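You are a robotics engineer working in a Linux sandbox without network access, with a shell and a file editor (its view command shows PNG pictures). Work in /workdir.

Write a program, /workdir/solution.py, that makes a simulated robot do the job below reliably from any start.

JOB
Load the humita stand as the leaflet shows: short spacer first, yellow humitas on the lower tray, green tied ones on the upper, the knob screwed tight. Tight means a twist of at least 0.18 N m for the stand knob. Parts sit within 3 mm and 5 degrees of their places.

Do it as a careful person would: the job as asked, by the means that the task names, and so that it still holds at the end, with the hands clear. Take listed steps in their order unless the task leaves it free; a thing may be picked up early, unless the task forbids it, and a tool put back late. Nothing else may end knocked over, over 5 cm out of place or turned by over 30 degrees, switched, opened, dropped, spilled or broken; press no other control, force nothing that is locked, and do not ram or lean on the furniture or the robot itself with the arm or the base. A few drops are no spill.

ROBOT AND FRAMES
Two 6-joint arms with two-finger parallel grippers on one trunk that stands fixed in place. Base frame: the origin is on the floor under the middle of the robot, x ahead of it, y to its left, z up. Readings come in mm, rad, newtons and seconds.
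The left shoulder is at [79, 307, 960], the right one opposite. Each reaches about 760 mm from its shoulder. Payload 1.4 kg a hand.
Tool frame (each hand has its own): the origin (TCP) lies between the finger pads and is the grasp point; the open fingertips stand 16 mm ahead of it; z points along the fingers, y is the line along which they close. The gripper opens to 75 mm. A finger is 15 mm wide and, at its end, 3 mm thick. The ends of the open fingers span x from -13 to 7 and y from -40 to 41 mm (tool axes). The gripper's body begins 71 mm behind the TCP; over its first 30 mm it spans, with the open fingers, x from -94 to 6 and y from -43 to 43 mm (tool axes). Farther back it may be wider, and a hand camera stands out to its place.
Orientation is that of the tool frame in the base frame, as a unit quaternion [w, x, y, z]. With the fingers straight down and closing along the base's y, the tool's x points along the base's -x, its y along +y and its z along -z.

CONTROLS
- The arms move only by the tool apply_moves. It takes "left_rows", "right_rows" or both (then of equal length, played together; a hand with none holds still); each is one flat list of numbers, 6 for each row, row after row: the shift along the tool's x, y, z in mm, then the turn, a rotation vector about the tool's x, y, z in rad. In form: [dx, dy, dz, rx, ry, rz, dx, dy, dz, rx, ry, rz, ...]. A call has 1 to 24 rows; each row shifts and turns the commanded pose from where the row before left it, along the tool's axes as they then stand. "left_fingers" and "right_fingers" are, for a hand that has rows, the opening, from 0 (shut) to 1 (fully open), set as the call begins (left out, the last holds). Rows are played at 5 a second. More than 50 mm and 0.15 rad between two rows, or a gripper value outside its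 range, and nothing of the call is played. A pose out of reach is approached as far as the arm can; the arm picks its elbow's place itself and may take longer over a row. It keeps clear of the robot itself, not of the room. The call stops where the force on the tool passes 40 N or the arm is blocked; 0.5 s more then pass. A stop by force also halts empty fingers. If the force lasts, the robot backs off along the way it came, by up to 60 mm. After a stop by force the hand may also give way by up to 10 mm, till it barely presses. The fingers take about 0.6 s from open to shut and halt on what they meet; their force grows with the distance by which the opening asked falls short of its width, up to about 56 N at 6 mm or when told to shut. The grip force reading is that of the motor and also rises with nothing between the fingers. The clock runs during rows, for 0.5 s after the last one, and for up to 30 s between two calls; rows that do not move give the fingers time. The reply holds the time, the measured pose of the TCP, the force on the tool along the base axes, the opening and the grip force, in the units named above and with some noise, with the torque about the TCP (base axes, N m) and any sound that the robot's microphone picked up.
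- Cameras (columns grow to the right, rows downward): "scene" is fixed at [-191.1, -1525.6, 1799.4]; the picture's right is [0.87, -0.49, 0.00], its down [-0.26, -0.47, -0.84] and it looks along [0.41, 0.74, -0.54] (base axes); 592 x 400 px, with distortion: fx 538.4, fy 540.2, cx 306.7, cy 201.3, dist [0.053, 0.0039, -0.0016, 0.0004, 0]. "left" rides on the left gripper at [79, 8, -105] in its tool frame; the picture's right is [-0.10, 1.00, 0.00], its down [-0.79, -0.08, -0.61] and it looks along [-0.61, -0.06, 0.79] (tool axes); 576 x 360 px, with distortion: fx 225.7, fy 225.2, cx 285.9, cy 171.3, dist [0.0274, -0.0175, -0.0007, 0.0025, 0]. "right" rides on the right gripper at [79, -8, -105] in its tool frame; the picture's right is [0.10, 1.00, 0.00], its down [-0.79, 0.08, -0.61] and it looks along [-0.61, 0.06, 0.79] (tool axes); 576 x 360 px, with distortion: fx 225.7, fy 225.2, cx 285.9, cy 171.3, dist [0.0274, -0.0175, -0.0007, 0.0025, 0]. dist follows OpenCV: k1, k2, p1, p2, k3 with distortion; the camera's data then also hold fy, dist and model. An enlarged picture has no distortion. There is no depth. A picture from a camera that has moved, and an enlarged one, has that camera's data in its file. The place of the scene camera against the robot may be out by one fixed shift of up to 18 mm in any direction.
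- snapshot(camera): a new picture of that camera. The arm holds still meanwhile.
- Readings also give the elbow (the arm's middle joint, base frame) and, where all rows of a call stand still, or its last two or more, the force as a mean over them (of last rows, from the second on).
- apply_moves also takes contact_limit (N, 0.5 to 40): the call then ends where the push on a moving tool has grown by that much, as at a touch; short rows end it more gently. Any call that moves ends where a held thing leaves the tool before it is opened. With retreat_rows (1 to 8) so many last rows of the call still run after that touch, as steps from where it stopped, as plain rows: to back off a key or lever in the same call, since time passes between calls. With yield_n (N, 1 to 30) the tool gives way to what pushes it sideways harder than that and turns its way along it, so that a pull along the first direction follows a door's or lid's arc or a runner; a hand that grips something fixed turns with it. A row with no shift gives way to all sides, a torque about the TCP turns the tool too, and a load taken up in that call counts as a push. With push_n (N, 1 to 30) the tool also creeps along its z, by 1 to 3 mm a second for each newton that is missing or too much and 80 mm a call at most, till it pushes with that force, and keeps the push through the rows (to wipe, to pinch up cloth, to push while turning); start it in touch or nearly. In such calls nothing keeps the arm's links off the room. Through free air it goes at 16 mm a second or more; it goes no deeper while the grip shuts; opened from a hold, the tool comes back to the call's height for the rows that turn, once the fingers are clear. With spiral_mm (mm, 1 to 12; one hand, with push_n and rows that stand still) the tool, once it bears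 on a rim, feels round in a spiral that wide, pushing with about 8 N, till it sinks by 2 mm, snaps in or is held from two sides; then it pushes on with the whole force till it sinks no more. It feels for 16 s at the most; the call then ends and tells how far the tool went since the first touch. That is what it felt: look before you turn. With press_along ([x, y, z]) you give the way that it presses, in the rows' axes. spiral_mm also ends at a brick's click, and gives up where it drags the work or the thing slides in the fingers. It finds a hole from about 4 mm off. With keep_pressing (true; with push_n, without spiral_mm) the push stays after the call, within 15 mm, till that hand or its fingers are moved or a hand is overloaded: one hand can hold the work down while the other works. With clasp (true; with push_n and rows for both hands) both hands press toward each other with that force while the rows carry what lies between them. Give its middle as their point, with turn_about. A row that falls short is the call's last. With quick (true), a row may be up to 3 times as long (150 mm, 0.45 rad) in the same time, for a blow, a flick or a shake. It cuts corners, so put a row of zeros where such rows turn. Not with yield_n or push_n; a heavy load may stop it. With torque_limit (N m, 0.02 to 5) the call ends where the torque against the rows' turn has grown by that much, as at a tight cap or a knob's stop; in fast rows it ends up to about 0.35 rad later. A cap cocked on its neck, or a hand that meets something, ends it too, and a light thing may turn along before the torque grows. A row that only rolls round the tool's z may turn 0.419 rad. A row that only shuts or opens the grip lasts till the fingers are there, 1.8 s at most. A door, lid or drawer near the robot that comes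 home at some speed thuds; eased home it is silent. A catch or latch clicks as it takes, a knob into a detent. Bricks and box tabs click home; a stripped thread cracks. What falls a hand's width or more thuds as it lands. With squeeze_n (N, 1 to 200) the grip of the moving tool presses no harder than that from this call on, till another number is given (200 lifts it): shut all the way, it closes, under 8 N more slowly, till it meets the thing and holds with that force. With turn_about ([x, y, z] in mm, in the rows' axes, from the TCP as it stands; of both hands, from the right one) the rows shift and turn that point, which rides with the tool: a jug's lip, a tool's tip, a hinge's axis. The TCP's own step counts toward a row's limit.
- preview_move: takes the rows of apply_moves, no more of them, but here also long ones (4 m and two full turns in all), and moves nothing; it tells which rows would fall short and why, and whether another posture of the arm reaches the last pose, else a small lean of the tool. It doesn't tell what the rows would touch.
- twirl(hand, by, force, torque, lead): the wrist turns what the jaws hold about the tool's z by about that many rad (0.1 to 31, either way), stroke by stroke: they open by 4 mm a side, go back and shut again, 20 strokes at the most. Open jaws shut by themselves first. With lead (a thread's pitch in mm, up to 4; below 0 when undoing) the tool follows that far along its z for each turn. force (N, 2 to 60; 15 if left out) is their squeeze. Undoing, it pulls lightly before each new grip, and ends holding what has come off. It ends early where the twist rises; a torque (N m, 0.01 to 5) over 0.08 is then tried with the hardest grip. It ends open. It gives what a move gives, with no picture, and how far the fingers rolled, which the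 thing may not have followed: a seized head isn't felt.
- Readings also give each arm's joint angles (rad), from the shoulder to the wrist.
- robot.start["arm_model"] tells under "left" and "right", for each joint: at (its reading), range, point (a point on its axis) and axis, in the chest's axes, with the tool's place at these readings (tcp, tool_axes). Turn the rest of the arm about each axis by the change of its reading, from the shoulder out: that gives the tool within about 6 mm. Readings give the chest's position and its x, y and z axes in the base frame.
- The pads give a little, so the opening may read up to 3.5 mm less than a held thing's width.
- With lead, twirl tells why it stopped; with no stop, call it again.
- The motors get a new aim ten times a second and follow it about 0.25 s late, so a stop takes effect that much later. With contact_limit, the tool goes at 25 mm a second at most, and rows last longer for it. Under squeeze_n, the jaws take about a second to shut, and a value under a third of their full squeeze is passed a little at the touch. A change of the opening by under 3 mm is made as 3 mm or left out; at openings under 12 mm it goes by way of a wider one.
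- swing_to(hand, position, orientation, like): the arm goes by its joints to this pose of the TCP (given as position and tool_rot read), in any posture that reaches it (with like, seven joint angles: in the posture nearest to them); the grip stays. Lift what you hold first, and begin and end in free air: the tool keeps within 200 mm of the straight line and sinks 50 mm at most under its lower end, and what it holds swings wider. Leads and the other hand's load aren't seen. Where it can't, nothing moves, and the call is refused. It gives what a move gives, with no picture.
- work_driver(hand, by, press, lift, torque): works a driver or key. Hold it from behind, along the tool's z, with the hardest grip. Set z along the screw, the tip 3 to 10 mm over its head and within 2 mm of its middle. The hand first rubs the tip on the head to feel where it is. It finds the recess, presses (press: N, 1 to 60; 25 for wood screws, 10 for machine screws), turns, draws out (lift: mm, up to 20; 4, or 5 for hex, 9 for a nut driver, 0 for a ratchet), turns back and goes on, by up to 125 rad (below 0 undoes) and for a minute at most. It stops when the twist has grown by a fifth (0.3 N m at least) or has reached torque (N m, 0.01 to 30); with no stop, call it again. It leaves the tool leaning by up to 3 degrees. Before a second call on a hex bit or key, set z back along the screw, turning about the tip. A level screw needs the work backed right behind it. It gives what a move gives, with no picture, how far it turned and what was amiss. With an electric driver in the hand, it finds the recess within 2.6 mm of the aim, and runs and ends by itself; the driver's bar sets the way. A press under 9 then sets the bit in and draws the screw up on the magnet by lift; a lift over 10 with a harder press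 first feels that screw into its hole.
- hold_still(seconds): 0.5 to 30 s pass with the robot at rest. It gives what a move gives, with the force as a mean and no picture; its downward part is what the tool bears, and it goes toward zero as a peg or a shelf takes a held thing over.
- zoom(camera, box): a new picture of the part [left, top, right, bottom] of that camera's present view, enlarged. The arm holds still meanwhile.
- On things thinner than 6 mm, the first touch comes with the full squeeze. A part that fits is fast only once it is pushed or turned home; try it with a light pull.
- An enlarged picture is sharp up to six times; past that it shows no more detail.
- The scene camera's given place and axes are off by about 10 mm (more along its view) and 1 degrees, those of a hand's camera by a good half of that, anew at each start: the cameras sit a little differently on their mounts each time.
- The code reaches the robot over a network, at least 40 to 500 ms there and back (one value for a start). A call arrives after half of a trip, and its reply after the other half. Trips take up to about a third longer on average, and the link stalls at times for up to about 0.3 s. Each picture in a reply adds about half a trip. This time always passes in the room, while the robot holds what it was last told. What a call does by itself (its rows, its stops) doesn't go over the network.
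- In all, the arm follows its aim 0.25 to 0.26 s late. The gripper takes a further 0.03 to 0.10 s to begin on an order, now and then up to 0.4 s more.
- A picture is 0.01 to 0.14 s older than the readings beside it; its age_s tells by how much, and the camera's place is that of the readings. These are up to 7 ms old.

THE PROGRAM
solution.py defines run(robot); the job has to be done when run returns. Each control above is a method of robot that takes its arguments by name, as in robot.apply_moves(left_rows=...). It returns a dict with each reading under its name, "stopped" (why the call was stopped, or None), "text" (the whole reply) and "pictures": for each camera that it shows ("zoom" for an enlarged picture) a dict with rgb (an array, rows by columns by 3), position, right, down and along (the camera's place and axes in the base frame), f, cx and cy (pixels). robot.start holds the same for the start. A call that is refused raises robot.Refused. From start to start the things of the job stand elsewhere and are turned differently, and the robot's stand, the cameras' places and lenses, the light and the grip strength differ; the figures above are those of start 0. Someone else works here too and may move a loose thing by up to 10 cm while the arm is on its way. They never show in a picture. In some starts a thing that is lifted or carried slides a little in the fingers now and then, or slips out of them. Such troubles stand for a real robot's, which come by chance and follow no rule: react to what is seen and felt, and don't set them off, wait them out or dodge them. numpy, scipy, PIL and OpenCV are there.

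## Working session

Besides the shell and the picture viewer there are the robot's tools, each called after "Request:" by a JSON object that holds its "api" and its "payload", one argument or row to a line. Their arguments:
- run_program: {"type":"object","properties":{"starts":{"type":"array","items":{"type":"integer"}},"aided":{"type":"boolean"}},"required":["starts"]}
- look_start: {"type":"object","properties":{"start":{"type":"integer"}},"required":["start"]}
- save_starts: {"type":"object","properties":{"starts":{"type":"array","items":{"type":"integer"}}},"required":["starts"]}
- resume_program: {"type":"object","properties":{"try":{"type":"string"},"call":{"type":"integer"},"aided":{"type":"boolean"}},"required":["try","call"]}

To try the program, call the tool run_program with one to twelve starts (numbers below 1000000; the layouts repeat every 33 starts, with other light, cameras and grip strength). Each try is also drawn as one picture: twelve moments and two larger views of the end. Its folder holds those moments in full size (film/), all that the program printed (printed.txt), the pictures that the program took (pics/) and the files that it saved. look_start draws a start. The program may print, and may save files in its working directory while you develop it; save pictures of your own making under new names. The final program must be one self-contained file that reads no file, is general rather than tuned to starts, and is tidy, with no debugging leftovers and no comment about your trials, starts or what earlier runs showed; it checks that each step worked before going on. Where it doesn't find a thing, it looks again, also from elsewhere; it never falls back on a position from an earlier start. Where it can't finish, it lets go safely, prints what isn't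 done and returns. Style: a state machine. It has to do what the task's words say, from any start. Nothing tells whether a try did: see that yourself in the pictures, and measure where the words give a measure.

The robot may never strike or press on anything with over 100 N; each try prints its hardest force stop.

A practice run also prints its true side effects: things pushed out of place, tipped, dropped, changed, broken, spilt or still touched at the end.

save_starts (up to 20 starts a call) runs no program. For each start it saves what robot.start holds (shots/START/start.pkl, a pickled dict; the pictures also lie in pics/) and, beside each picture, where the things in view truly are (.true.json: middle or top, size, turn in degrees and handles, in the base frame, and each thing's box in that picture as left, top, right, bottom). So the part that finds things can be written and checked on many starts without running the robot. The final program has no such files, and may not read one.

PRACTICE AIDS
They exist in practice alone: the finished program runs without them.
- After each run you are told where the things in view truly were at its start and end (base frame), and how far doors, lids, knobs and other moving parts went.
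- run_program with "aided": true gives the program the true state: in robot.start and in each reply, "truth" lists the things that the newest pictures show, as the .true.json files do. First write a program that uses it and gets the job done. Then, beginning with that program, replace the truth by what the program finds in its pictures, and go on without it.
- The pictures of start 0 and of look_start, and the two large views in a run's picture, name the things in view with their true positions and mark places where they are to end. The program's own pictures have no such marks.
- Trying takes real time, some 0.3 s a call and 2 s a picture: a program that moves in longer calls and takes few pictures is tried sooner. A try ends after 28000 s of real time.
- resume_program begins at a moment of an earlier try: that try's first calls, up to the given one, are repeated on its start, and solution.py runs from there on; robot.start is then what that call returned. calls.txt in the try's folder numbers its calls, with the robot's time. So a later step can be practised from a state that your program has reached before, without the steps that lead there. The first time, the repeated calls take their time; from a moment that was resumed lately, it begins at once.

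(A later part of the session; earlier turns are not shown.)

```bash
cd /workdir && cat src/p5*
```

```text
# ---------------------------------------------------------------- colours and outlines

def ramp(x, zero, one):
    return np.clip((x - zero) / (one - zero), 0, 1)


def log_colours(rgb):
    """Red and blue against green, and the green itself, as logarithms."""
    red, green, blue = np.moveaxis(np.log(cv2.GaussianBlur(rgb.astype('f4'), (0, 0), 0.7) + 4), -1, 0)
    return np.dstack([red - green, blue - green, green])


def table_colour(views):
    """Log colours of the table's teal top, which all other colours are measured against."""
    c = np.vstack([log_colours(v.rgb)[::3, ::3].reshape(-1, 3) for v in views])
    tealness = c[:, 1] - c[:, 0]
    return np.median(c[(tealness > 0.7 * np.percentile(tealness, 90)) & (c[:, 2] > 3.6)], 0)


def hand_mask(view):
    """Where the picture shows the hand itself, or something else that is known to bar the view."""
    body = np.c_[tuple(grid((-94, 8), (-47, 47), (-92, -58)))]
    hand = [apply(view.tool, p) for p in (finger_points(view.width, 1), finger_points(view.width, -1), body)]
    mask = np.zeros(view.rgb.shape[:2], 'u1')
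    for points in hand + view.screens:
        points = points[view.depth(points) > 5]
        if len(points):
            cv2.fillConvexPoly(mask, cv2.convexHull(view.project(points).astype('i4')), 1)
    return cv2.distanceTransform(1 - mask, cv2.DIST_L2, 3) < 0.024 * view.f


def layer(view, name):
    """How much each pixel looks like one material, 0 to 1; not a number where the hand is in the way.

    The layer 'any' holds the picture's own colours, for edges between any two materials."""
    if not view.layers:
        red, blue, light = np.moveaxis(log_colours(view.rgb) - view.arm.table_colour, -1, 0)
        hue = red + 0.3 * blue
        yellow = ramp(blue, -0.27, -0.43) * ramp(hue, 0.17, 0.26) * ramp(hue, 0.44, 0.37)
        green = ramp(blue, -0.17, -0.35) * ramp(hue, 0.27, 0.19)
        string = ramp(blue, -0.17, -0.28) * ramp(hue, 0.38, 0.32) * ramp(blue, -0.46, -0.38)
        wood = ramp(blue, -0.2, -0.32) * ramp(hue, 0.37, 0.44)
        plain = ramp(red + 0.5 * np.maximum(0, -0.8 - light), 0.12, 0.28)
        dark = plain * ramp(light, -0.3, -0.65) * ramp(blue, -0.35, -0.2)
        steel = plain * (1 - dark) * (1 - np.maximum(np.maximum(yellow, green), 0.6 * wood))
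        layers = {'yellow humita': yellow, 'green humita': np.maximum(green, string), 'wood': wood,
                  'bare': (1 - plain) * ramp(blue, -0.3, -0.14), 'steel': steel, 'dark': dark,
                  'black': (dark + plain * ramp(blue, -0.3, -0.15)) / 2}
        layers['covered'] = 1 - layers['bare']
        hand = hand_mask(view)
        view.layers = {key: np.where(hand, np.nan, image).astype('f4') for key, image in layers.items()}
        view.layers['any'] = np.where(hand[..., None], np.nan, np.dstack([red, blue, light]) * 1.5).astype('f4')
    return view.layers[name]


def sample(view, image, points):
    uv = view.project(points).astype('f4')
    return cv2.remap(image, uv[..., 0], uv[..., 1], cv2.INTER_LINEAR, borderValue=(np.nan,) * 3)


def outline(view, cloud, count=70):
    """Points along the silhouette of a convex cloud, with outward normals across the line of sight."""
    uv = view.project(cloud)
    first = cv2.convexHull(uv.astype('f4'), returnPoints=False)[:, 0]
    second = np.roll(first, -1)
    length = norm(uv[second] - uv[first], axis=1)
    ends = np.cumsum(length)
    marks = (np.arange(count) + 0.5) / count * ends[-1]
    k = np.searchsorted(ends, marks)
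    edge = cloud[second[k]] - cloud[first[k]]
    points = cloud[second[k]] - edge * ((ends[k] - marks) / length[k])[:, None]
    normals = np.cross(edge, points - view.eye)
    normals *= np.sign(((points - cloud.mean(0)) * normals).sum(1, keepdims=True))
    return points, normals / (norm(normals, axis=1, keepdims=True) + 1e-9)


def find_edges(view, image, points, normals, reach):
    """Along each normal: where the image falls most steeply, and by how much (not a number if unseen)."""
    half = max(0.5, 1.3 * view.depth(points).mean() / view.f, reach / 8)
    along = np.arange(-reach - half, reach + half * 1.01, half / 3)
    profile = sample(view, image, points[:, None] + along[:, None] * normals[:, None])
    fall, along = profile[:, :-6] - profile[:, 6:], along[3:-3]
    fall, buried = (norm(fall, axis=2), False) if image.ndim == 3 else (fall, (profile > 0.7).all(1))
    seen = np.isfinite(fall[:, np.abs(along) < min(reach, 2.5) + half / 3]).all(1) & np.logical_not(buried)
    fall = np.nan_to_num(fall)
    best = (fall * np.exp(-0.5 * (along / reach) ** 2)).argmax(1)
    share = np.maximum(fall, 0) ** 2 * (np.abs(along - along[best, None]) < 1.4 * half) + 1e-9
    return (share * along).sum(1) / share.sum(1), np.where(seen, fall[np.arange(len(best)), best], np.nan)


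def fit_outline(views, parts, T, spread, reach=6.0, barriers=(), slack=0.35):
    """Move a model till its outlines lie on the pictures' edges.

    parts: (cloud in the model's frame, layer, +1 if that layer lies inside the outline, else -1).
    spread: how far the pose may be off, along and about the model's axes.
    barriers: prisms that may stand before the model.
    Returns the pose, the share of the visible outline that an edge bears out, and the visible share."""
    start, x, spread = T, np.zeros(6), np.array(spread, float)
    for reach in np.maximum(reach * np.array([1, 0.8, 0.5, 0.3, 0.2, 0.2]), 3 * slack):
        rows, offsets, falls, doubts = [], [], [], []
        for view, (cloud, name, sign) in itertools.product(views, parts):
            points, normals = outline(view, apply(T, cloud))
            offset, fall = find_edges(view, layer(view, name), points, sign * normals, reach)
            local = normals @ T[:3, :3] * sign
            rows.append(np.c_[local, np.cross(apply(inv(T), points), local)])
            offsets.append(offset)
            falls.append(np.where(hidden(view.eye, points, barriers), np.nan, fall))
            doubts.append(np.hypot(slack, 0.002 * view.depth(points)))
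        A, b, fall, doubt = (np.concatenate(v) for v in (rows, offsets, falls, doubts))
        strength, step = ramp(np.nan_to_num(fall), 0.12, 0.4), np.zeros(6)
        for width in reach * np.array([1, 0.6, 0.4, 0.3]):
            w = strength / (1 + ((b - A @ step) / np.maximum(width, 1.5 * doubt)) ** 2) ** 2 / doubt ** 2 / 6
            step = np.linalg.solve(A.T @ (A * w[:, None]) + np.diag(spread ** -2), A.T @ (w * b) - x / spread ** 2)
        x += step
        T = start @ pose(x[:3], x[3:])
    seen = np.isfinite(fall)
    good = (strength > 0.3) & (np.abs(b - A @ step) < 2.5 * doubt)
    return T, good.sum() / max(seen.sum(), 1), seen.mean()


def slab(*levels):
    """Cloud of rounded rectangles, each given by half length, half width, corner radius and height."""
    a = deg(np.arange(0, 91, 22.5))
    return np.array([(sx * (l - r + r * np.cos(t)), sy * (w - r + r * np.sin(t)), z)
                     for l, w, r, z in levels for sx in (1, -1) for sy in (1, -1) for t in a])


# What each kind of thing shows to a camera.
HUMITA_SHAPE = slab((42.2, 13.5, 8, 0), (44.9, 17.1, 6.4, 1.5), (45, 19.9, 6.1, 4), (44.4, 22, 9, 8),
                    (43.4, 21, 5.5, 13), (40.8, 21.2, 12.6, 18), (35.8, 18.4, 13.7, 22), (16.7, 3.7, 3.7, 25))
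OUTLINES = {'foot': [(ring(69.8, 9.5, 96), 'covered', 1)],
            'tray': [(ring(118, 8, 96), 'covered', 1)],
            'board': [(slab((160, 52.5, 1, 0), (160, 52.5, 1, 6)), 'wood', 1)],
            'knob': [(np.vstack([ring(17.6, 17), ring(17.6, 30), ring(15, 33)]), 'black', 1),
                     (np.vstack([ring(10.7, 0), ring(10.7, 17)]), 'black', 1)],
            'short spacer': [(ring(12.2, 22), 'steel', 1), (ring(7.6, 22), 'steel', -1)],
            'long spacer': [(ring(12.2, 36), 'steel', 1), (ring(7.6, 36), 'steel', -1)],
            'yellow humita': [(HUMITA_SHAPE, 'yellow humita', 1)],
            'green humita': [(HUMITA_SHAPE, 'green humita', 1)]}
# The same against a background of any colour.
RIMS = {'knob': [(OUTLINES['knob'][0][0], 'any', 1), (OUTLINES['knob'][1][0], 'any', 1)],
        **{kind: [(cloud, 'any', 1) for cloud, _, _ in OUTLINES[kind]] for kind in SPACERS},
        **{kind: OUTLINES[kind] for kind in HUMITAS}}
# Seen from above at a height: bands of distance from the footprint's edge, their layer and their weight.
LOOKS = {'foot': (9, [(-70, -4, 'covered', 1), (5, 18, 'covered', -1), (-70, -4, 'wood', -0.3)]),
         'tray': (5, [(-119, -6, 'steel', 1), (6, 24, 'steel', -0.5), (6, 24, 'covered', -0.5)]),
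         'board': (6, [(-14, -2, 'wood', 1.4), (3, 14, 'wood', -1.4)]),
         'knob': (26, [(-18, -3, 'dark', 1), (8, 16, 'dark', -1)]),
         'short spacer': (22, [(-4, 0, 'steel', 1.3), (-12, -6, 'steel', -0.5), (3, 10, 'steel', -0.9)]),
         'long spacer': (36, [(-4, 0, 'steel', 1.3), (-12, -6, 'steel', -0.5), (3, 10, 'steel', -0.9)]),
         'yellow humita': (15, [(-22, -3, 'yellow humita', 1), (5, 12, 'yellow humita', -0.8)]),
         'green humita': (15, [(-22, -3, 'green humita', 1), (5, 12, 'green humita', -0.8)])}


class TopView:
    """Several pictures merged into maps of a part of the table, or of a tray's floor."""

    def __init__(self, views, low, high, cell=2.0, floor=TABLE):
        self.views, self.cell, self.floor, self.maps, self.fits = views, cell, floor, {}, {}
        self.xs, self.ys = np.arange(low[0], high[0], cell), np.arange(low[1], high[1], cell)
        self.points = np.stack(np.meshgrid(self.xs, self.ys), -1).astype('f4')

    def map(self, name, height):
        if (name, height) not in self.maps:
            points = np.dstack([self.points, np.full(self.points.shape[:2], self.floor + height, 'f4')])
            total, weights = 0, 1e-4
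            for view in self.views:
                values = sample(view, layer(view, name), points)
                weight = np.isfinite(values) * view.sharpness(points) ** 2
                total, weights = total + np.nan_to_num(values) * weight, weights + weight
            self.maps[name, height] = (total / weights).astype('f4')
        return self.maps[name, height]

    def likeness(self, kind):
        """For each cell: how much it looks like the middle of such a thing, and at which yaw."""
        if kind not in self.fits:
            (a, b, r, _), (height, bands) = SHAPES[kind][0], LOOKS[kind]
            cells = int((np.hypot(a, b) + r + 24) / self.cell)
            offsets = np.stack(np.meshgrid(*[np.arange(-cells, cells + 1) * self.cell] * 2), -1)
            yaws = deg(np.arange(70, 111, 2) if kind == 'board' else np.arange(0, 180, 10) if a else [0])
            scores = []
            for yaw in yaws:
                away = side_gaps(offsets, (0, 0, yaw, a, b, r, 0))[..., 0]
                kernels = {}
                for inner, outer, name, weight in bands:
                    band = (away >= inner) & (away <= outer)
                    kernels[name] = kernels.get(name, 0) + weight * band / band.sum()
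                scores.append(sum(cv2.filter2D(self.map(name, height), -1, kernel, borderType=cv2.BORDER_CONSTANT)
                                  for name, kernel in kernels.items()))
            self.fits[kind] = np.max(scores, 0), yaws[np.argmax(scores, 0)]
        return self.fits[kind]

    def candidates(self, kind, allowed, count):
        """Likely places of such a thing, the best first: (x, y, yaw, likeness)."""
        score, yaw = self.likeness(kind)
        score, places = score * allowed, []
        while len(places) < count and score.max() > 0.2:
            at = np.unravel_index(score.argmax(), score.shape)
            places.append((*self.points[at], yaw[at], score[at]))
            score = score * (side_gaps(self.points, places[-1][:3] + SHAPES[kind][0])[..., 0] > 6)
        return places

    def table_outline(self):
        """Corners of the table top, as far as it is seen."""
        bare = cv2.morphologyEx((self.map('bare', 0) > 0.8).astype('u1'), cv2.MORPH_OPEN, np.ones((7, 7)))
        _, labels, stats, _ = cv2.connectedComponentsWithStats(bare)
        largest = 1 + stats[1:, cv2.CC_STAT_AREA].argmax()
        return cv2.approxPolyDP(cv2.convexHull(self.points[labels == largest]), 5, True)[:, 0].astype(float)


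def best_views(views, thing, count):
    """The pictures that show a thing most sharply."""
    points = apply(thing.pose, thing.rim(min(thing.height, 25)))[None]
    merits = [np.isfinite(sample(v, layer(v, 'bare'), points)).mean() ** 3 * v.sharpness(points).mean()
              for v in views]
    return [views[k] for k in np.argsort(merits)[::-1][:count] if merits[k] > 0.25 * max(merits)]


def measure(world, views, kind, T, reach=7.0):
    """Pose of a thing that rests on something near pose T, and how well the pictures bear it out."""
    for reach in (reach, 3.0):
        z, tipped = world.support(kind, T)
        T = upright(*T[:2, 3], z, yaw_of(T))
        spread = [10, 10, 1.2 if tipped else 0.5, 0.15 if tipped else 0.01, 0.06 if tipped else 0.01,
                  0.3 if SHAPES[kind][0][0] else 1e-4]
        T, borne_out, visible = fit_outline(views, OUTLINES[kind], T, spread, reach, world.barriers(T))
    return T, borne_out * min(1, visible / 0.3)


def find_things(world, top, kind, count):
    """Up to count things of one kind that the world doesn't hold yet."""
    solid = [t.prisms()[0] for t in world.things if t.kind != 'board' and t.pose[2, 3] > top.floor - 3]
    allowed = side_gaps(top.points, solid + BODY_PRISMS).min(-1) > 8
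    if top.floor == TABLE:
        allowed &= world.inside_table(top.points) > 0
    else:
        allowed &= norm(top.points - world.top_tray().xy, axis=-1) < 112
    found = []
    for x, y, yaw, likeness in top.candidates(kind, allowed, count + 3) if count else ():
        guess = upright(x, y, top.floor, yaw)
        views = best_views(top.views, Thing(kind, guess), 4)
        if views:
            T, borne_out = measure(world, views, kind, guess)
            if borne_out > 0.45 and all(norm(T[:2, 3] - t.xy) > 20 for t, _ in found):
                found.append((Thing(kind, T), borne_out + likeness))
    return [thing for thing, _ in sorted(found, key=lambda f: -f[1])[:count]]


# ---------------------------------------------------------------- the rod, and the spacers on it

ROD_SQUARE = 128.0


def rod_edges(eye, lowest):
    """Edges of the rod above a height that show from an eye in the foot's frame, as pairs of ends."""
    bearing = heading(eye)
    edges = [apply(spin(2, bearing), [(0, y, max(131, lowest + 2)), (0, y, 144)]) for y in (-4, 4)]
    tip, collar = ring(3, ROD_TOP, 16), apply(spin(2, bearing - np.pi / 2), ring(4, 144, 16)[1:8])
    edges += list(zip(tip, np.roll(tip, 1, 0))) + list(zip(collar, collar[1:]))
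    for face in spin(2, np.arange(4) * np.pi / 2) if lowest < ROD_SQUARE else ():
        x, y, z = apply(inv(face), eye)
        lines = [[(5, 5, ROD_SQUARE), (5, 5, lowest)], [(5, 5, ROD_SQUARE), (4, 4, 130)]] if max(x, y) > 5 else []
        if 2 * x + z - ROD_SQUARE > 0.2 * norm([x, y]):
            lines += [[(5, -5, ROD_SQUARE), (5, 5, ROD_SQUARE)], [(4, -4, 130), (4, 4, 130)]]
        edges += [apply(face, line) for line in lines]
    return np.array(edges)


def spacer_edges(eye, height):
    """Edges of a spacer that show from an eye in its frame: its flanks and both rims of its top."""
    edges = [[(0, y, 2), (0, y, height)] for y in (-12, 12)]
    for rim in (ring(12, height, 24), ring(7.5, height, 24)):
        edges += [(a, b) for a, b in zip(rim, np.roll(rim, 1, 0)) if a[0] > 0 or min(abs(a[1]), abs(b[1])) > 5]
    return apply(spin(2, heading(eye)), edges)


def match_edges(views, T, edges, yaws=np.zeros(1), reach=4.0):
    """Pose of a small model near T, trying the given changes of yaw, and how clearly its edges showed.

    edges(eye) gives the model's edges as pairs of ends, for an eye in the model's frame."""
    model = edges(apply(inv(T), views[0].eye))
    cell, half, middle = 0.125, 36.0, apply(T, (0, 0, (model[..., 2].min() + model[..., 2].max()) / 2))
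    axis, span = np.arange(-half, half, cell), int(reach / cell)
    scores, planes = [], []
    for view in views:
        plane = shift(*middle - view.eye) @ view.camera
        image = view.flatten(np.log(view.rgb.astype('f4') + 10), plane, axis, axis, (np.nan,) * 3)
        dx, dy = (cv2.Sobel(cv2.GaussianBlur(image, (0, 0), 1.4), cv2.CV_32F, *order) for order in ((1, 0), (0, 1)))
        maps = []
        for a in np.arange(12) * np.pi / 12:
            across = norm(dy * np.cos(a) - dx * np.sin(a), axis=2) - norm(dx * np.cos(a) + dy * np.sin(a), axis=2)
            maps.append(np.nan_to_num(across / (np.abs(across) + 0.3)))
        votes = np.zeros((len(yaws), 2 * span + 1, 2 * span + 1), 'f4')
        for k, F in enumerate(T @ spin(2, yaws)):
            ends = view.project(apply(F, edges(apply(inv(F), view.eye)))) - view.project(middle)
            for a, b in np.clip(ends * view.depth(middle) / view.f, reach + 1 - half, half - reach - 1):
                count = int(norm(b - a) / 0.6) + 1
                edge = maps[int(round(heading(b - a) / np.pi * 12)) % 12]
                for x, y in np.round((a + np.outer(np.arange(count) + 0.5, b - a) / count + half) / cell).astype(int):
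                    votes[k] += (edge[y - span:y + span + 1, x - span:x + span + 1] - 0.1) * norm(b - a) / count
        scores.append(votes)
        planes.append(plane)
    total = sum(votes.max((1, 2)) for votes in scores)
    best = total.argmax()
    rows, offsets = [UP / 0.4, (0.1, 0, 0), (0, 0.1, 0)], [0, 0, 0]
    for votes, plane, view in zip(scores, planes, views):
        y, x = np.unravel_index(votes[best].argmax(), votes[best].shape)
        ray = (middle - view.eye) / view.depth(middle)
        for k, offset in enumerate(((x - span) * cell, (y - span) * cell)):
            rows.append((plane[:3, k] - plane[:3, 2] * (ray @ plane[:3, k])) / 0.3)
            offsets.append(offset / 0.3)
    near = np.maximum(total - 0.9 * total[best], 0) * (np.abs(wrap(yaws - yaws[best], np.pi / 2)) < deg(8)) + 1e-9
    yaw = yaws[best] + np.average(wrap(yaws - yaws[best], np.pi / 2), weights=near)
    move = np.linalg.lstsq(np.array(rows), offsets, rcond=None)[0]
    return shift(*move) @ T @ spin(2, yaw), total[best] / len(views) / norm(np.diff(model, axis=1), axis=2).sum()
```

```bash
cd /workdir && cat src/p6*
```

```text
# ---------------------------------------------------------------- planning

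PINCH = np.array([-1.0, 0.0, 9.0])      # the middle of the fingertips' pads
# Width between the fingers, height of their lowest corner, squeeze, weight, preferred tilt.
Grip = collections.namedtuple('Grip', 'width corner squeeze weight tilt')
GRIPS = {'foot': Grip(10, 96, 60, 9.5, 40), 'tray': Grip(27, 9, 60, 3.1, 42),
         'short spacer': Grip(24, 5, 30, 0.4, 42), 'long spacer': Grip(24, 13, 30, 0.6, 25),
         'knob': Grip(35, 15, 30, 0.3, 25),
         'yellow humita': Grip(44, 7.5, 4.5, 0.8, 10), 'green humita': Grip(44, 7.5, 4.5, 0.8, 10)}
# The leaflet's order, with the height at which each part sits on the stand.
STEPS = [('short spacer', 14.0), ('tray', 36.0), ('yellow humita', 36.0 + TRAY_FLOOR), ('long spacer', 66.0),
         ('tray', 102.0), ('green humita', 102.0 + TRAY_FLOOR), ('knob', 132.0)]
THREAD_PITCH, THREAD_LENGTH = 1.25, 7.5
KNOB_FACE = deg(36)     # from one flat of the knob's head to the next
NEVER = 1000.0
TRAYS_APART = 252.0     # from here on, one tray can pass another
Transfer = collections.namedtuple('Transfer', 'cost arm thing grasp target')


def level(T):
    return upright(T[0, 3], T[1, 3], T[2, 3], yaw_of(T))


def turns(kind):
    """The turns about the vertical that leave such a thing looking the same."""
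    count = 2 if kind in HUMITAS else 4 if kind in ('foot', 'tray') else 24
    return spin(2, np.arange(count) * 2 * np.pi / count)


def lean(grasp):
    """How far the fingers lean from the vertical of the thing that they hold."""
    return np.arctan2(-grasp[..., 2, 0], -grasp[..., 2, 2])


def lane(a, b, radius):
    """The prism that a disc sweeps on its way between two places."""
    return (*(a + b) / 2, heading(b - a), norm(b - a) / 2, 0, radius, 0)


def over_rod(seat):
    """The pose at which a part that is to sit here waits above the rod's tip."""
    return shift(z=TABLE + ROD_TOP + 7 - seat[..., 2, 3]) @ seat


def release_pose(kind, seat, grasp):
    """How far a part can be lowered on the rod before the rod's tip nears the hand's body."""
    tilt = lean(grasp)
    free = (64 - 5 * np.abs(np.sin(tilt))) / np.maximum(np.cos(tilt), 0.1)
    pinch = grasp[..., 2, :3] @ PINCH + grasp[..., 2, 3]
    return shift(z=np.maximum(0, TABLE + ROD_TOP - free - pinch - seat[..., 2, 3])) @ seat


def reach_cost(arm, T):
    """How awkward tool poses are for an arm."""
    q = arm.cal.joints(T)
    room = np.delete(np.minimum(q - Q_MIN, Q_MAX - q), 2, -1).min(-1)
    elbow, body = q[..., 2], body_gap(arm.side, q)
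    return (np.maximum(0, 1.0 - elbow) ** 2 * 4 + np.maximum(0, Q_MIN[2] + 0.05 - elbow) * 25
            + np.maximum(0, 0.2 - room) ** 2 * 15 + 0.15 * q[..., 4] ** 2 + 0.05 * q[..., 5] ** 2
            + np.maximum(0, 25 - body) ** 2 / 200
            + NEVER * ((room < 0.02) | (elbow < 0.38) | (elbow > Q_MAX[2] - 0.1) | (body < 8)))


def crowding_cost(world, arm, T, opening):
    """How near the arm comes to other things, at these tool poses and on its way down to them."""
    spheres = arm_spheres(arm.side, T, opening)
    flat = [TABLE_PRISM] + [t.prisms()[0] for t in world.of('board', 'tray', 'foot')]
    tall = [p for p in world.prisms() if p not in flat + BODY_PRISMS]
    fingers = 10 * len(FINGER)
    tips, rest = gaps(spheres[..., :fingers, :], flat).min(-1), gaps(spheres[..., fingers:, :], flat).min(-1)
    others = np.minimum(gaps(spheres, tall).min(-1), rest)
    return np.maximum(0, 14 - others) ** 2 / 60 + NEVER * ((others < 3) | (tips < 0.5))


def openings(kind):
    """Openings for taking a thing: the usual one and a close one."""
    return GRIPS[kind].width + 20, GRIPS[kind].width + 9


def grasp_of(kind, azimuth, tilt):
    """The tool's pose in a thing's frame, with the fingers' lowest corner at the height that suits the thing."""
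    height = GRIPS[kind].corner + 7 * np.cos(tilt) + np.where(tilt > 0, 8, -12) * np.sin(tilt)
    return shift(z=height) @ pointing(azimuth, tilt) @ shift(*-PINCH)


def grasps(world, arm, thing):
    """The grasps by which an arm can take a thing from where it is, with their costs."""
    grip, frame = GRIPS[thing.kind], level(thing.pose)
    count = 2 if thing.kind in HUMITAS else 24
    azimuth, tilt, extra = grid(np.arange(count) * 2 * np.pi / count,
                                deg(np.arange(-20, 71 if thing.kind == 'foot' else 61, 5)), [0, 3.5])
    options = shift(z=extra) @ grasp_of(thing.kind, azimuth, tilt)
    cost = reach_cost(arm, frame @ options) + ((tilt - deg(grip.tilt)) / deg(35)) ** 2 * 0.5 + 0.15 * extra
    if thing.kind == 'foot':
        cost += 0.8 * np.abs(wrap(azimuth, np.pi / 2))
    options, cost = options[cost < NEVER], cost[cost < NEVER]
    if len(cost):
        others = world.changed([thing])
        wide, close = (crowding_cost(others, arm, frame @ options, opening) for opening in openings(thing.kind))
        cost += np.minimum(wide, close + 0.7)
    return options[cost < NEVER], cost[cost < NEVER]


def best_placing(world, arm, thing, options, cost, targets, on_rod=False):
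    """The cheapest of these grasps together with one of the target poses, or None."""
    targets = (np.reshape(targets, (-1, 1, 4, 4)) @ turns(thing.kind)).reshape(-1, 4, 4)
    which, where = grid(np.arange(len(options)), np.arange(len(targets)))
    toward = (targets[where, :3, :3] @ options[which, :3, 1:2])[..., 0]
    ahead = np.cross(targets[where, :3, 3] - shoulder(arm.side), toward)[:, 2] > -150
    which, where = which[ahead], where[ahead]
    if not len(which):
        return None
    low = high = targets[where]
    if on_rod:
        low, high = release_pose(thing.kind, low, options[which]), over_rod(low)
    else:
        high = shift(z=15) @ low
    cost = cost[which] + np.maximum(reach_cost(arm, low @ options[which]), reach_cost(arm, high @ options[which]))
    order = np.argsort(cost)[:150]
    order = order[cost[order] < NEVER]
    if not len(order):
        return None
    stack = [t for t in world.of('foot', 'tray', *SPACERS) if on_rod and norm(t.xy - targets[0, :2, 3]) < 10]
    cost = cost[order] + crowding_cost(world.changed([thing] + stack), arm,
                                       shift(z=4) @ low[order] @ options[which[order]], openings(thing.kind)[1])
    best = order[cost.argmin()]
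    return Transfer(cost.min(), arm, thing, options[which[best]], targets[where[best]]) if cost.min() < NEVER else None


def widest_turn(world, arm, centre, grasp):
    """The longest clockwise turn that an arm can give the knob with this grasp, as its first and last yaw."""
    yaws = deg(np.arange(360, -360, -4.0))
    poses = centre @ spin(2, yaws) @ grasp
    q = arm.cal.joints(poses)
    room = np.delete(np.minimum(q - Q_MIN, Q_MAX - q), 2, -1).min(-1)
    good = ((room > 0.1) & (q[:, 2] > 0.7) & (body_gap(arm.side, q) > 20)
            & (world.clearance(arm, poses, 56, without=world.of('knob', 'foot')) > 8))
    run = max((list(run) for ok, run in itertools.groupby(range(len(yaws)), good.__getitem__) if ok),
              key=len, default=[len(yaws) // 2])
    return yaws[run[0]], yaws[run[-1]]


def knob_strokes(world, arms, centre):
    """The arm and grasp that turn the knob best, the yaw at which a stroke begins, and how far it goes."""
    options = []
    for arm, tilt in itertools.product(arms, np.arange(5, 51, 5)):
        grasp = grasp_of('knob', 0.0, deg(tilt))
        first, last = widest_turn(world, arm, centre, grasp)
        stroke = min(4, (first - last + 0.01) // KNOB_FACE) * KNOB_FACE
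        merit = stroke + 0.1 * min(first - last - stroke, 0.7) - 0.006 * abs(tilt - GRIPS['knob'].tilt)
        options.append((merit, arm, grasp, (first + last + stroke) / 2, stroke))
    best = max(options, key=lambda option: option[0])
    if not best[-1]:
        raise Trouble('no arm can turn the knob')
    return best[1:]


def cheapest(transfers):
    return min(filter(None, transfers), key=lambda t: t.cost, default=None)


def direct(world, arms, thing, targets, on_rod=False):
    """The best way to bring a thing to one of the targets in one go, or None."""
    return cheapest(best_placing(world, arm, thing, *grasps(world, arm, thing), targets, on_rod) for arm in arms)


def free_places(world, thing, keep_out):
    """Poses at which a thing could be put down, with the room round each."""
    yaws = deg(np.arange(0, 180, 15)) if thing.kind in HUMITAS else [0.0]
    x, y, yaw = grid(np.arange(200, world.back, 15.0), np.arange(-660, 661, 15.0), yaws)
    near = np.hypot(x - 60, np.abs(y) - 300)
    keep = (near > 230) & (near < 640) & (world.inside_table(np.c_[x, y]) > 30)
    places = upright(x[keep], y[keep], TABLE, yaw[keep])
    rim = apply(places, thing.rim()[::2])
    solid = [p for t in world.things if t is not thing and t.kind != 'board' for p in t.prisms()[:1]]
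    room = np.minimum(side_gaps(rim, solid + keep_out).min((1, 2)), world.inside_table(rim).min(1) + 5)
    room = np.minimum(room, side_gaps(places[:, :2, 3], solid + keep_out).min(1))
    boards = side_gaps(rim, [b.prisms()[0] for b in world.of('board')] + BODY_PRISMS).min(2)
    on_board = boards.max(1) < (2 if thing.kind in HUMITAS else -5)
    places[on_board, 2, 3] += 6
    good = (room > 14) & (on_board | (boards.min(1) > 7))
    return places[good], room[good]


def set_aside(world, arms, thing, keep_out, onward):
    """The best way to put a thing down elsewhere; onward(thing) is the cost of going on from there."""
    places, room = free_places(world, thing, keep_out)
    holds = {arm: grasps(world, arm, thing) for arm in arms}
    found = []
    for first, second in itertools.product([arm for arm in arms if len(holds[arm][1])], arms):
        guess = np.maximum(0, 35 - room) / 15 + norm(places[:, :2, 3] - thing.xy, axis=1) / 500
        for arm in (first, second):
            way = places[:, :2, 3] - shoulder(arm.side)[:2]
            askew = wrap(yaw_of(places) - heading(way), np.pi) * (thing.kind in HUMITAS)
            guess += np.maximum(0, norm(way, axis=1) + 70 * askew ** 2 - 480) ** 2 / 6000 + 0.2 * askew ** 2
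        for _ in range(6):
            if not len(guess) or guess.min() > 12:
                break
            k = guess.argmin()
            transfer = best_placing(world, first, thing, *holds[first], places[k])
            if transfer:
                cost = transfer.cost + max(0, 35 - room[k]) / 15 + norm(places[k, :2, 3] - thing.xy) / 500
                found.append(transfer._replace(cost=cost + onward(Thing(thing.kind, transfer.target))))
            guess[norm(places[:, :2, 3] - places[k, :2, 3], axis=1) < 40] = NEVER
    best = cheapest(found)
    return best if best and best.cost < NEVER else None


DETOUR = 3.0        # what one more transfer is worth


class Plan:
    """Chooses each next transfer for a stand that is to be loaded at a given spot."""

    def __init__(self, world, arms, spot):
        self.world, self.arms, self.spot = world, arms, spot

    def step(self):
        """The index of the leaflet's step that is due; one past the last when all parts are on."""
        needed = collections.Counter()
        for k, (kind, _) in enumerate(STEPS):
            needed[kind] += 4 if kind in HUMITAS else 1
            if sum(t.fitted for t in self.world.of(kind)) < needed[kind]:
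                return k
        return len(STEPS)

    def due(self):
        """The kind of part that is to go on next, or None."""
        return STEPS[self.step()][0] if self.step() < len(STEPS) else None

    def targets(self, kind):
        """The free places on the stand for the next thing of this kind."""
        trays = sorted((t for t in self.world.of('tray') if t.fitted), key=lambda t: t.pose[2, 3])
        height = [z for k, z in STEPS if k == kind][len(trays) if kind == 'tray' else 0]
        if kind not in HUMITAS:
            return np.array([self.spot @ shift(z=height)])
        tier = HUMITAS.index(kind)
        tray = level(trays[tier].pose) if tier < len(trays) else self.spot @ shift(z=height - TRAY_FLOOR)
        return np.array([T for T in tray @ POCKETS
                         if all(norm(t.xy - T[:2, 3]) > 30 for t in self.world.of(kind) if t.fitted)])

    def world_for(self, kind):
        """The world with as much of the stand as will be there when such a thing is due."""
        stand = [Thing('foot', self.spot)]
        if kind not in ('short spacer', 'tray'):
            stand.append(Thing('tray', self.spot @ shift(z=116 if kind in ('green humita', 'knob') else 52)))
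        return self.world.changed(self.world.on_stand(), stand)

    def keep_out(self, kind):
        """Where such a thing may not lie: at the stand's spot, and on the foot's way there."""
        return [(*self.spot[:2, 3], 0, 0, 0, 85 if kind == 'short spacer' else 125, 0)] + [
            lane(foot.xy, self.spot[:2, 3], 80) for foot in self.world.loose('foot')]

    def onward(self, thing, source):
        """The cost of taking a thing from its place to the stand, when its turn has come."""
        holds = [(arm, *grasps(self.world_for(thing.kind).changed([source]), arm, thing)) for arm in self.arms]
        costs = []
        for target in self.targets(thing.kind):
            transfer = cheapest(best_placing(World(back=self.world.back), arm, thing, options, cost, target,
                                             thing.kind not in HUMITAS) for arm, options, cost in holds)
            costs.append(transfer.cost if transfer else NEVER)
        if any(len(cost) for _, _, cost in holds) and min(costs) >= NEVER:
            return 3 * DETOUR
        return min(costs)

    def aside(self, thing, keep_out=()):
        return set_aside(self.world, self.arms, thing, self.keep_out(thing.kind) + list(keep_out),
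                         lambda moved: self.onward(moved, thing))

    def in_the_way(self):
        """Things that lie where the stand will be, or that could not be taken once it is there."""
        found = []
        for thing in self.world.loose(*SMALL):
            if side_gaps(apply(thing.pose, thing.rim()), self.keep_out(thing.kind)).min() < 5:
                found.append(thing)
            else:
                alone = self.world_for(thing.kind).changed(self.world.loose(*SMALL))
                now = self.world.changed(self.world.loose(*SMALL))
                later, sooner = (min(grasps(w, arm, thing)[1].min(initial=NEVER) for arm in self.arms)
                                 for w in (alone, now))
                if later > sooner + 2 * DETOUR:
                    found.append(thing)
        return found

    def within_reach(self, thing, without=()):
        return any(len(grasps(self.world.changed(without), arm, thing)[1]) for arm in self.arms)

    def unblock(self, things):
        """Set aside a neighbour that keeps the hand from one of these things."""
        for thing in things:
            neighbours = [t for t in self.world.loose(*SMALL) if t is not thing and norm(t.xy - thing.xy) < 260]
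            if self.within_reach(thing) or not self.within_reach(thing, neighbours):
                continue
            for group in itertools.chain(*(itertools.combinations(neighbours, count) for count in (1, 2))):
                if self.within_reach(thing, group):
                    transfer = cheapest(self.aside(t, [(*thing.xy, 0, 0, 0, 200, 0)]) for t in group)
                    if transfer:
                        return transfer
        raise Trouble('no way to move the ' + things[0].kind)

    def bring(self, things, targets):
        """The next transfer that brings one of these things to a target, and whether it gets there."""
        kind = things[0].kind
        on_rod = kind not in HUMITAS
        best = cheapest(direct(self.world, self.arms, t, targets, on_rod) for t in things)
        if best and best.cost < 2 * DETOUR:
            return best, True

        def onward(thing, source):
            transfer = direct(self.world.changed([source]), self.arms, thing, targets, on_rod)
            return transfer.cost if transfer else NEVER

        relay = cheapest(set_aside(self.world, self.arms, t, self.keep_out(kind), lambda moved: onward(moved, t))
                         for t in things)
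        if best and (not relay or best.cost < relay.cost + DETOUR):
            return best, True
        return relay or self.unblock(things), False

    def placing_foot(self):
        """The next transfer toward having the foot at its spot, and whether it is that last one."""
        things = sorted(self.in_the_way(), key=lambda t: t.xy[0])
        if things:
            return next(filter(None, map(self.aside, things)), None) or self.unblock(things), False
        foot, = self.world.of('foot')
        transfer = direct(self.world, self.arms, foot, self.spot)
        return (transfer, True) if transfer else (self.unblock([foot]), False)

    def loading(self):
        """The next transfer toward the leaflet's step that is due, and whether it ends on the stand."""
        kind = self.due()
        targets, things = self.targets(kind), self.world.loose(kind)
        for thing in self.world.loose(*SMALL):
            if not thing.on_table and thing.kind == kind:
                return self.bring([thing], targets[norm(targets[:, :2, 3] - thing.xy, axis=1).argmin()])
            if not thing.on_table:
                return self.aside(thing) or self.unblock([thing]), False
        if not things:
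            raise Trouble('cannot find the ' + kind)
        away = [min(norm(T[:3, 3] - shoulder(arm.side)) for arm in self.arms) for T in targets]
        beneath = [t for t in things if kind == 'tray' and norm(t.xy - self.spot[:2, 3]) < TRAYS_APART]
        return self.bring(beneath or things, targets[np.argmax(away)])


def rehearse(world, arms, spot, limit):
    """The cost of the whole job with the stand at this spot, as far as it stays under a limit."""
    world = World([copy.copy(t) for t in world.things], world.back, world.corners)
    plan, total = Plan(world, arms, spot), 0.0
    try:
        while total < limit and plan.due():
            transfer, arrives = plan.placing_foot() if world.loose('foot') else plan.loading()
            transfer.thing.pose, transfer.thing.fitted = transfer.target, arrives
            total += transfer.cost + DETOUR
    except Trouble:
        pass
    return NEVER - plan.step() if plan.due() else total


def stand_spots(world, arms):
    """Spots for the stand, the most promising first."""
    x, y = grid(np.arange(250, world.back, 8.0), np.arange(-640, 641, 8.0))
    xy = np.c_[x, y]
    away = np.array([norm(xy - shoulder(arm.side)[:2], axis=1) for arm in arms])
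    trays = np.sort(np.array([norm(xy - t.xy, axis=1) for t in world.of('tray')]), 0)
    good = (world.inside_table(xy) > 80) & (trays[0] > 205) & (trays[1] > 255) & (away.min(0) < 600)
    xy, away = xy[good], away[:, good]
    ways = np.linspace(xy, world.of('foot')[0].xy, 12, endpoint=False)
    good = side_gaps(ways, [t.prisms()[0] for t in world.of('board', 'tray')]).min((0, 2)) > 78
    xy, away, ways = xy[good], away[:, good], ways[:, good]
    guess = (np.maximum(0, away.min(0) - 440) ** 2 + np.maximum(0, 400 - away.min(0)) ** 2) / 900
    for thing in world.of(*SMALL, 'tray'):
        far = np.array([norm(thing.xy - shoulder(arm.side)[:2]) for arm in arms])[:, None]
        limits = (580, 540) if thing.kind in HUMITAS else (700, 630)
        relayed = ((far > limits[0]) | (away > limits[1])).all(0)
        apart = side_gaps(ways, thing.prisms()[0])[..., 0]
        blocking = ((apart[0] < 130) | (apart.min(0) < 85)) & (thing.kind != 'tray')
        guess += (relayed | blocking) * DETOUR * (4 if thing.kind == 'tray' else 1.5)
    while len(guess) and guess.min() < NEVER:
        k = guess.argmin()
        bearings = np.array([heading(xy[k] - shoulder(arm.side)[:2]) for arm in arms])
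        share = np.exp(-np.maximum(0, away[:, k] - away[:, k].min()) / 60)
        yield upright(*xy[k], TABLE, np.angle((share * np.exp(4j * bearings)).sum()) / 4 + np.pi / 4)
        guess[norm(xy - xy[k], axis=1) < 45] = NEVER


def choose_spot(world, arms):
    best, least = None, NEVER + 1
    for count, spot in enumerate(itertools.islice(stand_spots(world, arms), 12)):
        if count > 3 and least < NEVER / 2:
            break
        cost = rehearse(world, arms, spot, min(least, 130))
        if cost < least:
            best, least = spot, cost
    if best is None:
        raise Trouble('no room for the stand')
    return best
```

```bash
cd /workdir && cat src/p7*
```

```text
# ---------------------------------------------------------------- two arms at one table

def rest_joints(side):
    return np.array([0.7 * SIGN[side], -0.15, 1.85, 1.2, 0, 0])


class Cell:
    """The arms and the world that they share; one arm works while the other rests out of its way."""

    def __init__(self, robot):
        self.robot, self.world = robot, World()
        self.arms = [Arm(robot, 'right'), Arm(robot, 'left')]
        self.active = None

    def spread_arms(self):
        for arm in self.arms:
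            arm.follow([rest_joints(arm.side)], opening=8)

    def park(self):
        if self.active:
            arm = self.active
            self.travel(arm, arm.cal.tool(rest_joints(arm.side)))
            self.active = None

    def travel(self, arm, T, wait=0, opening=None, margin=16.0):
        """Move a hand to a pose through free air."""
        if self.active is not arm:
            self.park()
            self.active = arm
        if opening is not None and opening > arm.opening:
            arm.opening = opening
        for _ in range(3):
            why = arm.follow(self.world.route(arm, T, margin), 130 if arm.held else 220, wait, opening=opening)
            arm.check_hold()
            if not why:
                return
            if 'out of reach' not in why:
                break
        raise Trouble('the %s arm was stopped on its way: %s' % (arm.side, why))

    def nearest_arm(self, point):
        return min(self.arms, key=lambda arm: norm(point - shoulder(arm.side)) - 60 * (arm is self.active))


# ---------------------------------------------------------------- finding and measuring things

COUNTS = {'board': 2, 'tray': 2, 'foot': 1, 'yellow humita': 4, 'green humita': 4, 'knob': 1, 'long spacer': 1,
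          'short spacer': 1}
TABLE_REGION = (150, -780), (960, 780)
HALF_PICTURES = ([0, 0, 320, 200], [256, 0, 576, 200])
# Hand poses for pictures of the whole table: x, y (outward), z, azimuth (outward) and tilt in degrees.
OVERVIEW = [(300, 430, 1000, 10, 3), (430, 410, 1010, 5, 22), (440, 140, 1010, -15, 22), (300, 130, 1000, -15, 3)]
SECOND_OVERVIEW = [(260, 520, 975, -20, 0), (470, 500, 975, -20, 28), (510, 270, 975, 35, 28),
                   (480, 80, 975, -50, 30), (260, 260, 965, 0, -5)]


class Eyes:
    """Everything that is done with the hands' cameras."""

    def __init__(self, cell):
        self.cell, self.world = cell, cell.world
        self.calibrator = Calibrator(cell.arms)

    def overview(self, arm, x, y, z, azimuth, tilt):
        s = SIGN[arm.side]
        self.cell.travel(arm, shift(x, y * s, z) @ pointing(deg(azimuth * s), deg(tilt)), wait=3, opening=8)
        views = [View(arm.robot.zoom(camera=arm.side, box=box)['pictures']['zoom'], arm) for box in HALF_PICTURES]
        if len(arm.samples) < 2 * len(OVERVIEW):
            arm.samples += views
            arm.table_colour = table_colour(arm.samples)
        return views

    def sight_tray(self, arm, guess):
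        """Add a picture of a tray on the table to the calibration."""
        calibrator = self.calibrator
        known = calibrator.count(arm)
        away = [norm(T[:2, 3] - guess[:2, 3]) for T, _ in calibrator.markers]
        marker = int(np.argmin(away)) if min(away, default=NEVER) < 200 else None
        if marker is not None:
            guess = upright(*guess[:3, 3], yaw_of(calibrator.markers[marker][0]))
        view = photograph(arm, apply(guess, ring(160 if known < 3 else 135)))
        T, count = find_tray(view, guess, span=60 if known < 3 else 24)
        if T is not None:
            calibrator.add(view, calibrator.add_marker(T, True) if marker is None else marker, T, count)
            calibrator.solve()

    def calibrate_roughly(self, places):
        """Look over the table, and use each tray that shows on the way to calibrate the arms."""
        views = []
        for arm in self.cell.arms:
            for place in places:
                views += self.overview(arm, *place)
                for x, y, _, likeness in TopView(views[-2:], *TABLE_REGION, 4.0).candidates('tray', 1, 2):
                    if likeness > 0.6 and norm(views[-1].eye - (x, y, TABLE)) < 680:
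                        self.sight_tray(arm, upright(x, y, TABLE))
        return views

    def sighting_poses(self, arm, count):
        """Postures, as unlike as can be, from which a tray shows well; each with that tray's pose."""
        trays = np.array([T for T, _ in self.calibrator.markers])
        r, bearing, z, azimuth, tilt = grid(
            np.arange(300, 620, 50), deg(np.arange(-45, 61, 15)) * -SIGN[arm.side],
            (830, 900, 980) if self.world.of('foot') else (950, 1000), deg(np.arange(-90, 91, 30)),
            deg([-10, 10, 28, 45]))
        x, y, _ = shoulder(arm.side)
        poses = shift(x + r * np.cos(bearing), y + r * np.sin(bearing), z) @ pointing(bearing + azimuth, tilt)
        cameras = poses @ arm.cal.mount
        p = apply(inv(cameras), trays[:, :3, 3])
        far, u, v = norm(p, axis=2), p[..., 0] / p[..., 2], p[..., 1] / p[..., 2]
        shows = ((p[..., 2] > 0) & (abs(u) < 0.8) & (v > -0.55) & (v < 0.3 * abs(u) - 0.05) & (far > 170)
                 & (far < 560) & ((cameras[:, 2, 3, None] - TABLE) / far > 0.48))
        good = np.nonzero(shows.any(1) & (joint_room(arm.cal.joints(poses)) > 0.12))[0]
        good = good[self.world.clearance(arm, poses[good], 10) > 45]
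        if not len(good):
            return []
        poses, which = poses[good], np.where(shows, far, np.inf).argmin(1)[good]
        q = arm.cal.joints(poses)
        features = np.c_[q * (1.5, 1.5, 1.2, 1, 1, 0.7), which]
        picks = [norm(features - features.mean(0), axis=1).argmin()]
        while len(picks) < count:
            picks.append(norm(features[:, None] - features[picks], axis=2).min(1).argmax())
        order = [picks.pop(0)]
        while picks:
            order.append(picks.pop(norm(q[picks] - q[order[-1]], axis=1).argmin()))
        return [(poses[k], trays[which[k]]) for k in order]

    def calibrate(self):
        """Find how the arms truly stand, from many pictures of the trays. True if they agree."""
        calibrator = self.calibrator
        views = self.calibrate_roughly(SECOND_OVERVIEW if self.cell.active else OVERVIEW)
        if not calibrator.markers:
            return False
        self.take_stock(views)
        for arm in self.cell.arms[::-1]:
            for T, tray in self.sighting_poses(arm, 10):
                self.cell.travel(arm, T, wait=3, opening=8, margin=30)
                self.sight_tray(arm, tray)
        return min(map(calibrator.count, self.cell.arms)) >= 5 and np.median(np.abs(calibrator.solve())) < 2

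    def take_stock(self, views):
        """Find, in pictures of the whole table, all things that lie on it."""
        world = self.world
        begun = any(t.fitted for t in world.things)
        for view in views:
            view.update()
            if world.top_tray():
                view.screens = [np.vstack([t.hull(4) for t in world.on_stand() if t.kind != 'foot']
                                          + [apply(world.of('foot')[0].pose, ring(8, ROD_TOP))])]
        top = TopView(views, *TABLE_REGION)
        world.things = [t for t in world.things if begun and (t.fitted or t.kind == 'board')]
        if not begun:
            world.corners = top.table_outline()
        for kind, count in COUNTS.items():
            world.things += find_things(world, top, kind, count - len(world.of(kind)))
        if not begun:
            world.back = max([t.xy[0] + SHAPES[t.kind][0][2] for t in world.things] + [520])

    def missing(self):
        return [kind for kind, count in COUNTS.items() if len(self.world.of(kind)) < count]

    def survey(self):
        """Look over the whole table, and once more from other places if something is missing."""
        views = []
        for places in (OVERVIEW, SECOND_OVERVIEW):
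            for arm in sorted(self.cell.arms, key=lambda arm: arm is not self.cell.active):
                for place in places:
                    views += self.overview(arm, *place)
            self.take_stock(views)
            if not self.missing():
                break

    def face(self, arm, point, distance, steep, turn=0.0, without=(), spread=15.0, opening=None):
        """Bring the camera to where it sees a point well."""
        T, cost = self.world.viewpoint(arm, point, distance, deg(steep), deg(turn), without, spread)
        if cost > 100:
            raise Trouble('no place from which to look')
        self.cell.travel(arm, T, wait=3, opening=opening)

    def remeasure(self, arm, thing, reach=7.0):
        """A thing's pose by a picture from where the hand is, or None if it doesn't show where it should."""
        view = photograph(arm, thing.hull(16))
        if thing.kind == 'tray':
            T, _ = find_tray(view, thing.pose, span=24, least=30)
            return T if T is None else upright(*T[:2, 3], thing.pose[2, 3], yaw_of(T))
        T, borne_out = measure(self.world, [view], thing.kind, thing.pose, reach)
        return T if borne_out > 0.5 else None

    def locate(self, arm, thing, opening=None):
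        """Measure a loose thing from near by."""
        for turn in (0, 35):
            self.face(arm, apply(thing.pose, (0, 0, 12)), 250 if thing.kind in ('tray', 'foot') else 200, 58, turn,
                      [thing], 48 if thing.kind in HUMITAS else 20, opening)
            if not thing.on_table:
                self.sight_top_tray(arm)
            T = self.remeasure(arm, thing)
            if T is not None:
                thing.pose = T
                return
        raise Trouble('the %s is not where it was' % thing.kind)

    def locate_rod(self, arm, whole_turn=False):
        """Measure the rod's top from two sides, and with it the stand."""
        world = self.world
        foot, = world.of('foot')
        covered = max([108] + [t.pose[2, 3] + t.height - TABLE for t in world.on_stand() if t.kind == 'tray'])
        yaws = deg([0] if covered > 125 else np.arange(-45, 45, 1.5) if whole_turn else np.arange(-9, 9.1))
        for turns, reach in (((-35, 35), 4), ((55, -10), 8)):
            views = []
            for turn in turns:
                self.face(arm, apply(foot.pose, (0, 0, 134)), 160, 35, turn, world.on_stand(), 8)
                views.append(photograph(arm, apply(foot.pose, np.vstack([ring(14, 104), ring(14, 152)]))))
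            T, clarity = match_edges(views, foot.pose, lambda eye: rod_edges(eye, covered), yaws, reach)
            if clarity > 0.27:
                world.move_stand(upright(*T[:2, 3], TABLE, yaw_of(T)))
                return
        raise Trouble('the rod is not where it was')

    def sight_top_tray(self, arm):
        """Measure the stand's top tray from where the hand is. Returns the picture if the tray showed in it."""
        tray = self.world.top_tray()
        view = photograph(arm, tray.hull(5))
        for span in (12, 30):
            T, _ = find_tray(view, tray.pose, span, least=25)
            if T is not None:
                self.world.move_top_tray(T)
                return view
        return None

    def views_of_top_tray(self, arm, point, distance, steep, spread=15.0):
        """Pictures that show the top tray, taken one by one on the way round a point of the stand."""
        for turn in (0, -35, 35):
            self.face(arm, point, distance, steep, turn, self.world.of(*HUMITAS, 'knob', 'tray'), spread)
            view = self.sight_top_tray(arm)
            if view:
                yield view

    def search_top_tray(self):
        """Look on the stand's top tray for things that are not on the table."""
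        world, tray = self.world, self.world.top_tray()
        middle = apply(tray.pose, TRAY_FLOOR * UP)
        views = list(self.views_of_top_tray(self.cell.nearest_arm(middle), middle, 260, 65))
        top = TopView(views, tray.xy - 150, tray.xy + 150, floor=tray.pose[2, 3] + TRAY_FLOOR)
        for kind in HUMITAS + ('knob',) if views else ():
            world.things += find_things(world, top, kind, COUNTS[kind] - len(world.of(kind)))

    def is_seated(self, arm, thing):
        """Whether a spacer, a tray or the knob shows on the rod at the pose that it is thought to have."""
        if thing.kind in SPACERS:
            return self.spacer_shows(arm, thing)
        if thing.kind == 'knob':
            return self.knob_gap(arm) < THREAD_LENGTH + 4
        height = thing.pose[2, 3]
        seen = any(self.views_of_top_tray(arm, apply(thing.pose, (0, 0, 10)), 240, 55))
        return seen and abs(thing.pose[2, 3] - height) < 6

    def offset_in_pocket(self, arm, humita, pocket):
        """How far a humita on the top tray is from a pocket's middle: along, across and in yaw."""
        for _ in self.views_of_top_tray(arm, apply(humita.pose, (0, 0, 12)), 220, 62, 52):
            T = self.remeasure(arm, humita, 5.0)
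            if T is not None:
                humita.pose = T
                offset = inv(self.world.top_tray().pose @ pocket) @ T
                return np.r_[offset[:2, 3], wrap(yaw_of(offset), np.pi)]
        raise Trouble('the %s does not show on the tray' % humita.kind)

    def spacer_shows(self, arm, spacer):
        """Whether a spacer shows at its seat on the rod."""
        for turn in (0, -35, 35):
            self.face(arm, apply(spacer.pose, (0, 0, spacer.height)), 180, 40, turn, self.world.on_stand(), 10)
            view = photograph(arm, spacer.hull(16))
            if match_edges([view], spacer.pose, lambda eye: spacer_edges(eye, spacer.height))[1] > 0.09:
                return True
        return False

    def knob_gap(self, arm):
        """How far the knob stands above the top tray's hub; endless if it does not show there."""
        knob, tray = self.world.of('knob')[0], self.world.top_tray()
        for _ in self.views_of_top_tray(arm, apply(knob.pose, (0, 0, 5)), 210, 38):
            hub = upright(*apply(tray.pose, (0, 0, tray.height / 2))[:2], tray.pose[2, 3] + tray.height)
            T, borne_out, _ = fit_outline([photograph(arm, knob.hull(14))], OUTLINES['knob'], hub @ shift(z=4),
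                                          [0.5, 0.5, 6, 0.02, 0.02, 1e-4], 7.0)
            if borne_out > 0.45:
                knob.pose = upright(*hub[:2, 3], T[2, 3])
                return T[2, 3] - hub[2, 3]
        return np.inf

    def inspect(self, arm):
        """Measure how the held thing sits in the hand."""
        thing = arm.held
        guess = arm.tool @ inv(thing.grasp)
        view = photograph(arm, thing.hull(10, guess))
        guess = view.tool @ inv(thing.grasp)
        if thing.kind == 'tray':
            T, _ = find_tray(view, guess, least=25)
        elif thing.kind in HUMITAS:
            T, borne_out, _ = fit_outline([view], OUTLINES[thing.kind], guess, [3, 1, 2, 0.02, 0.05, 0.02], 5.0)
            T = T if borne_out > 0.45 else None
        else:
            T = None
        if T is not None:
            thing.grasp = inv(T) @ view.tool
```

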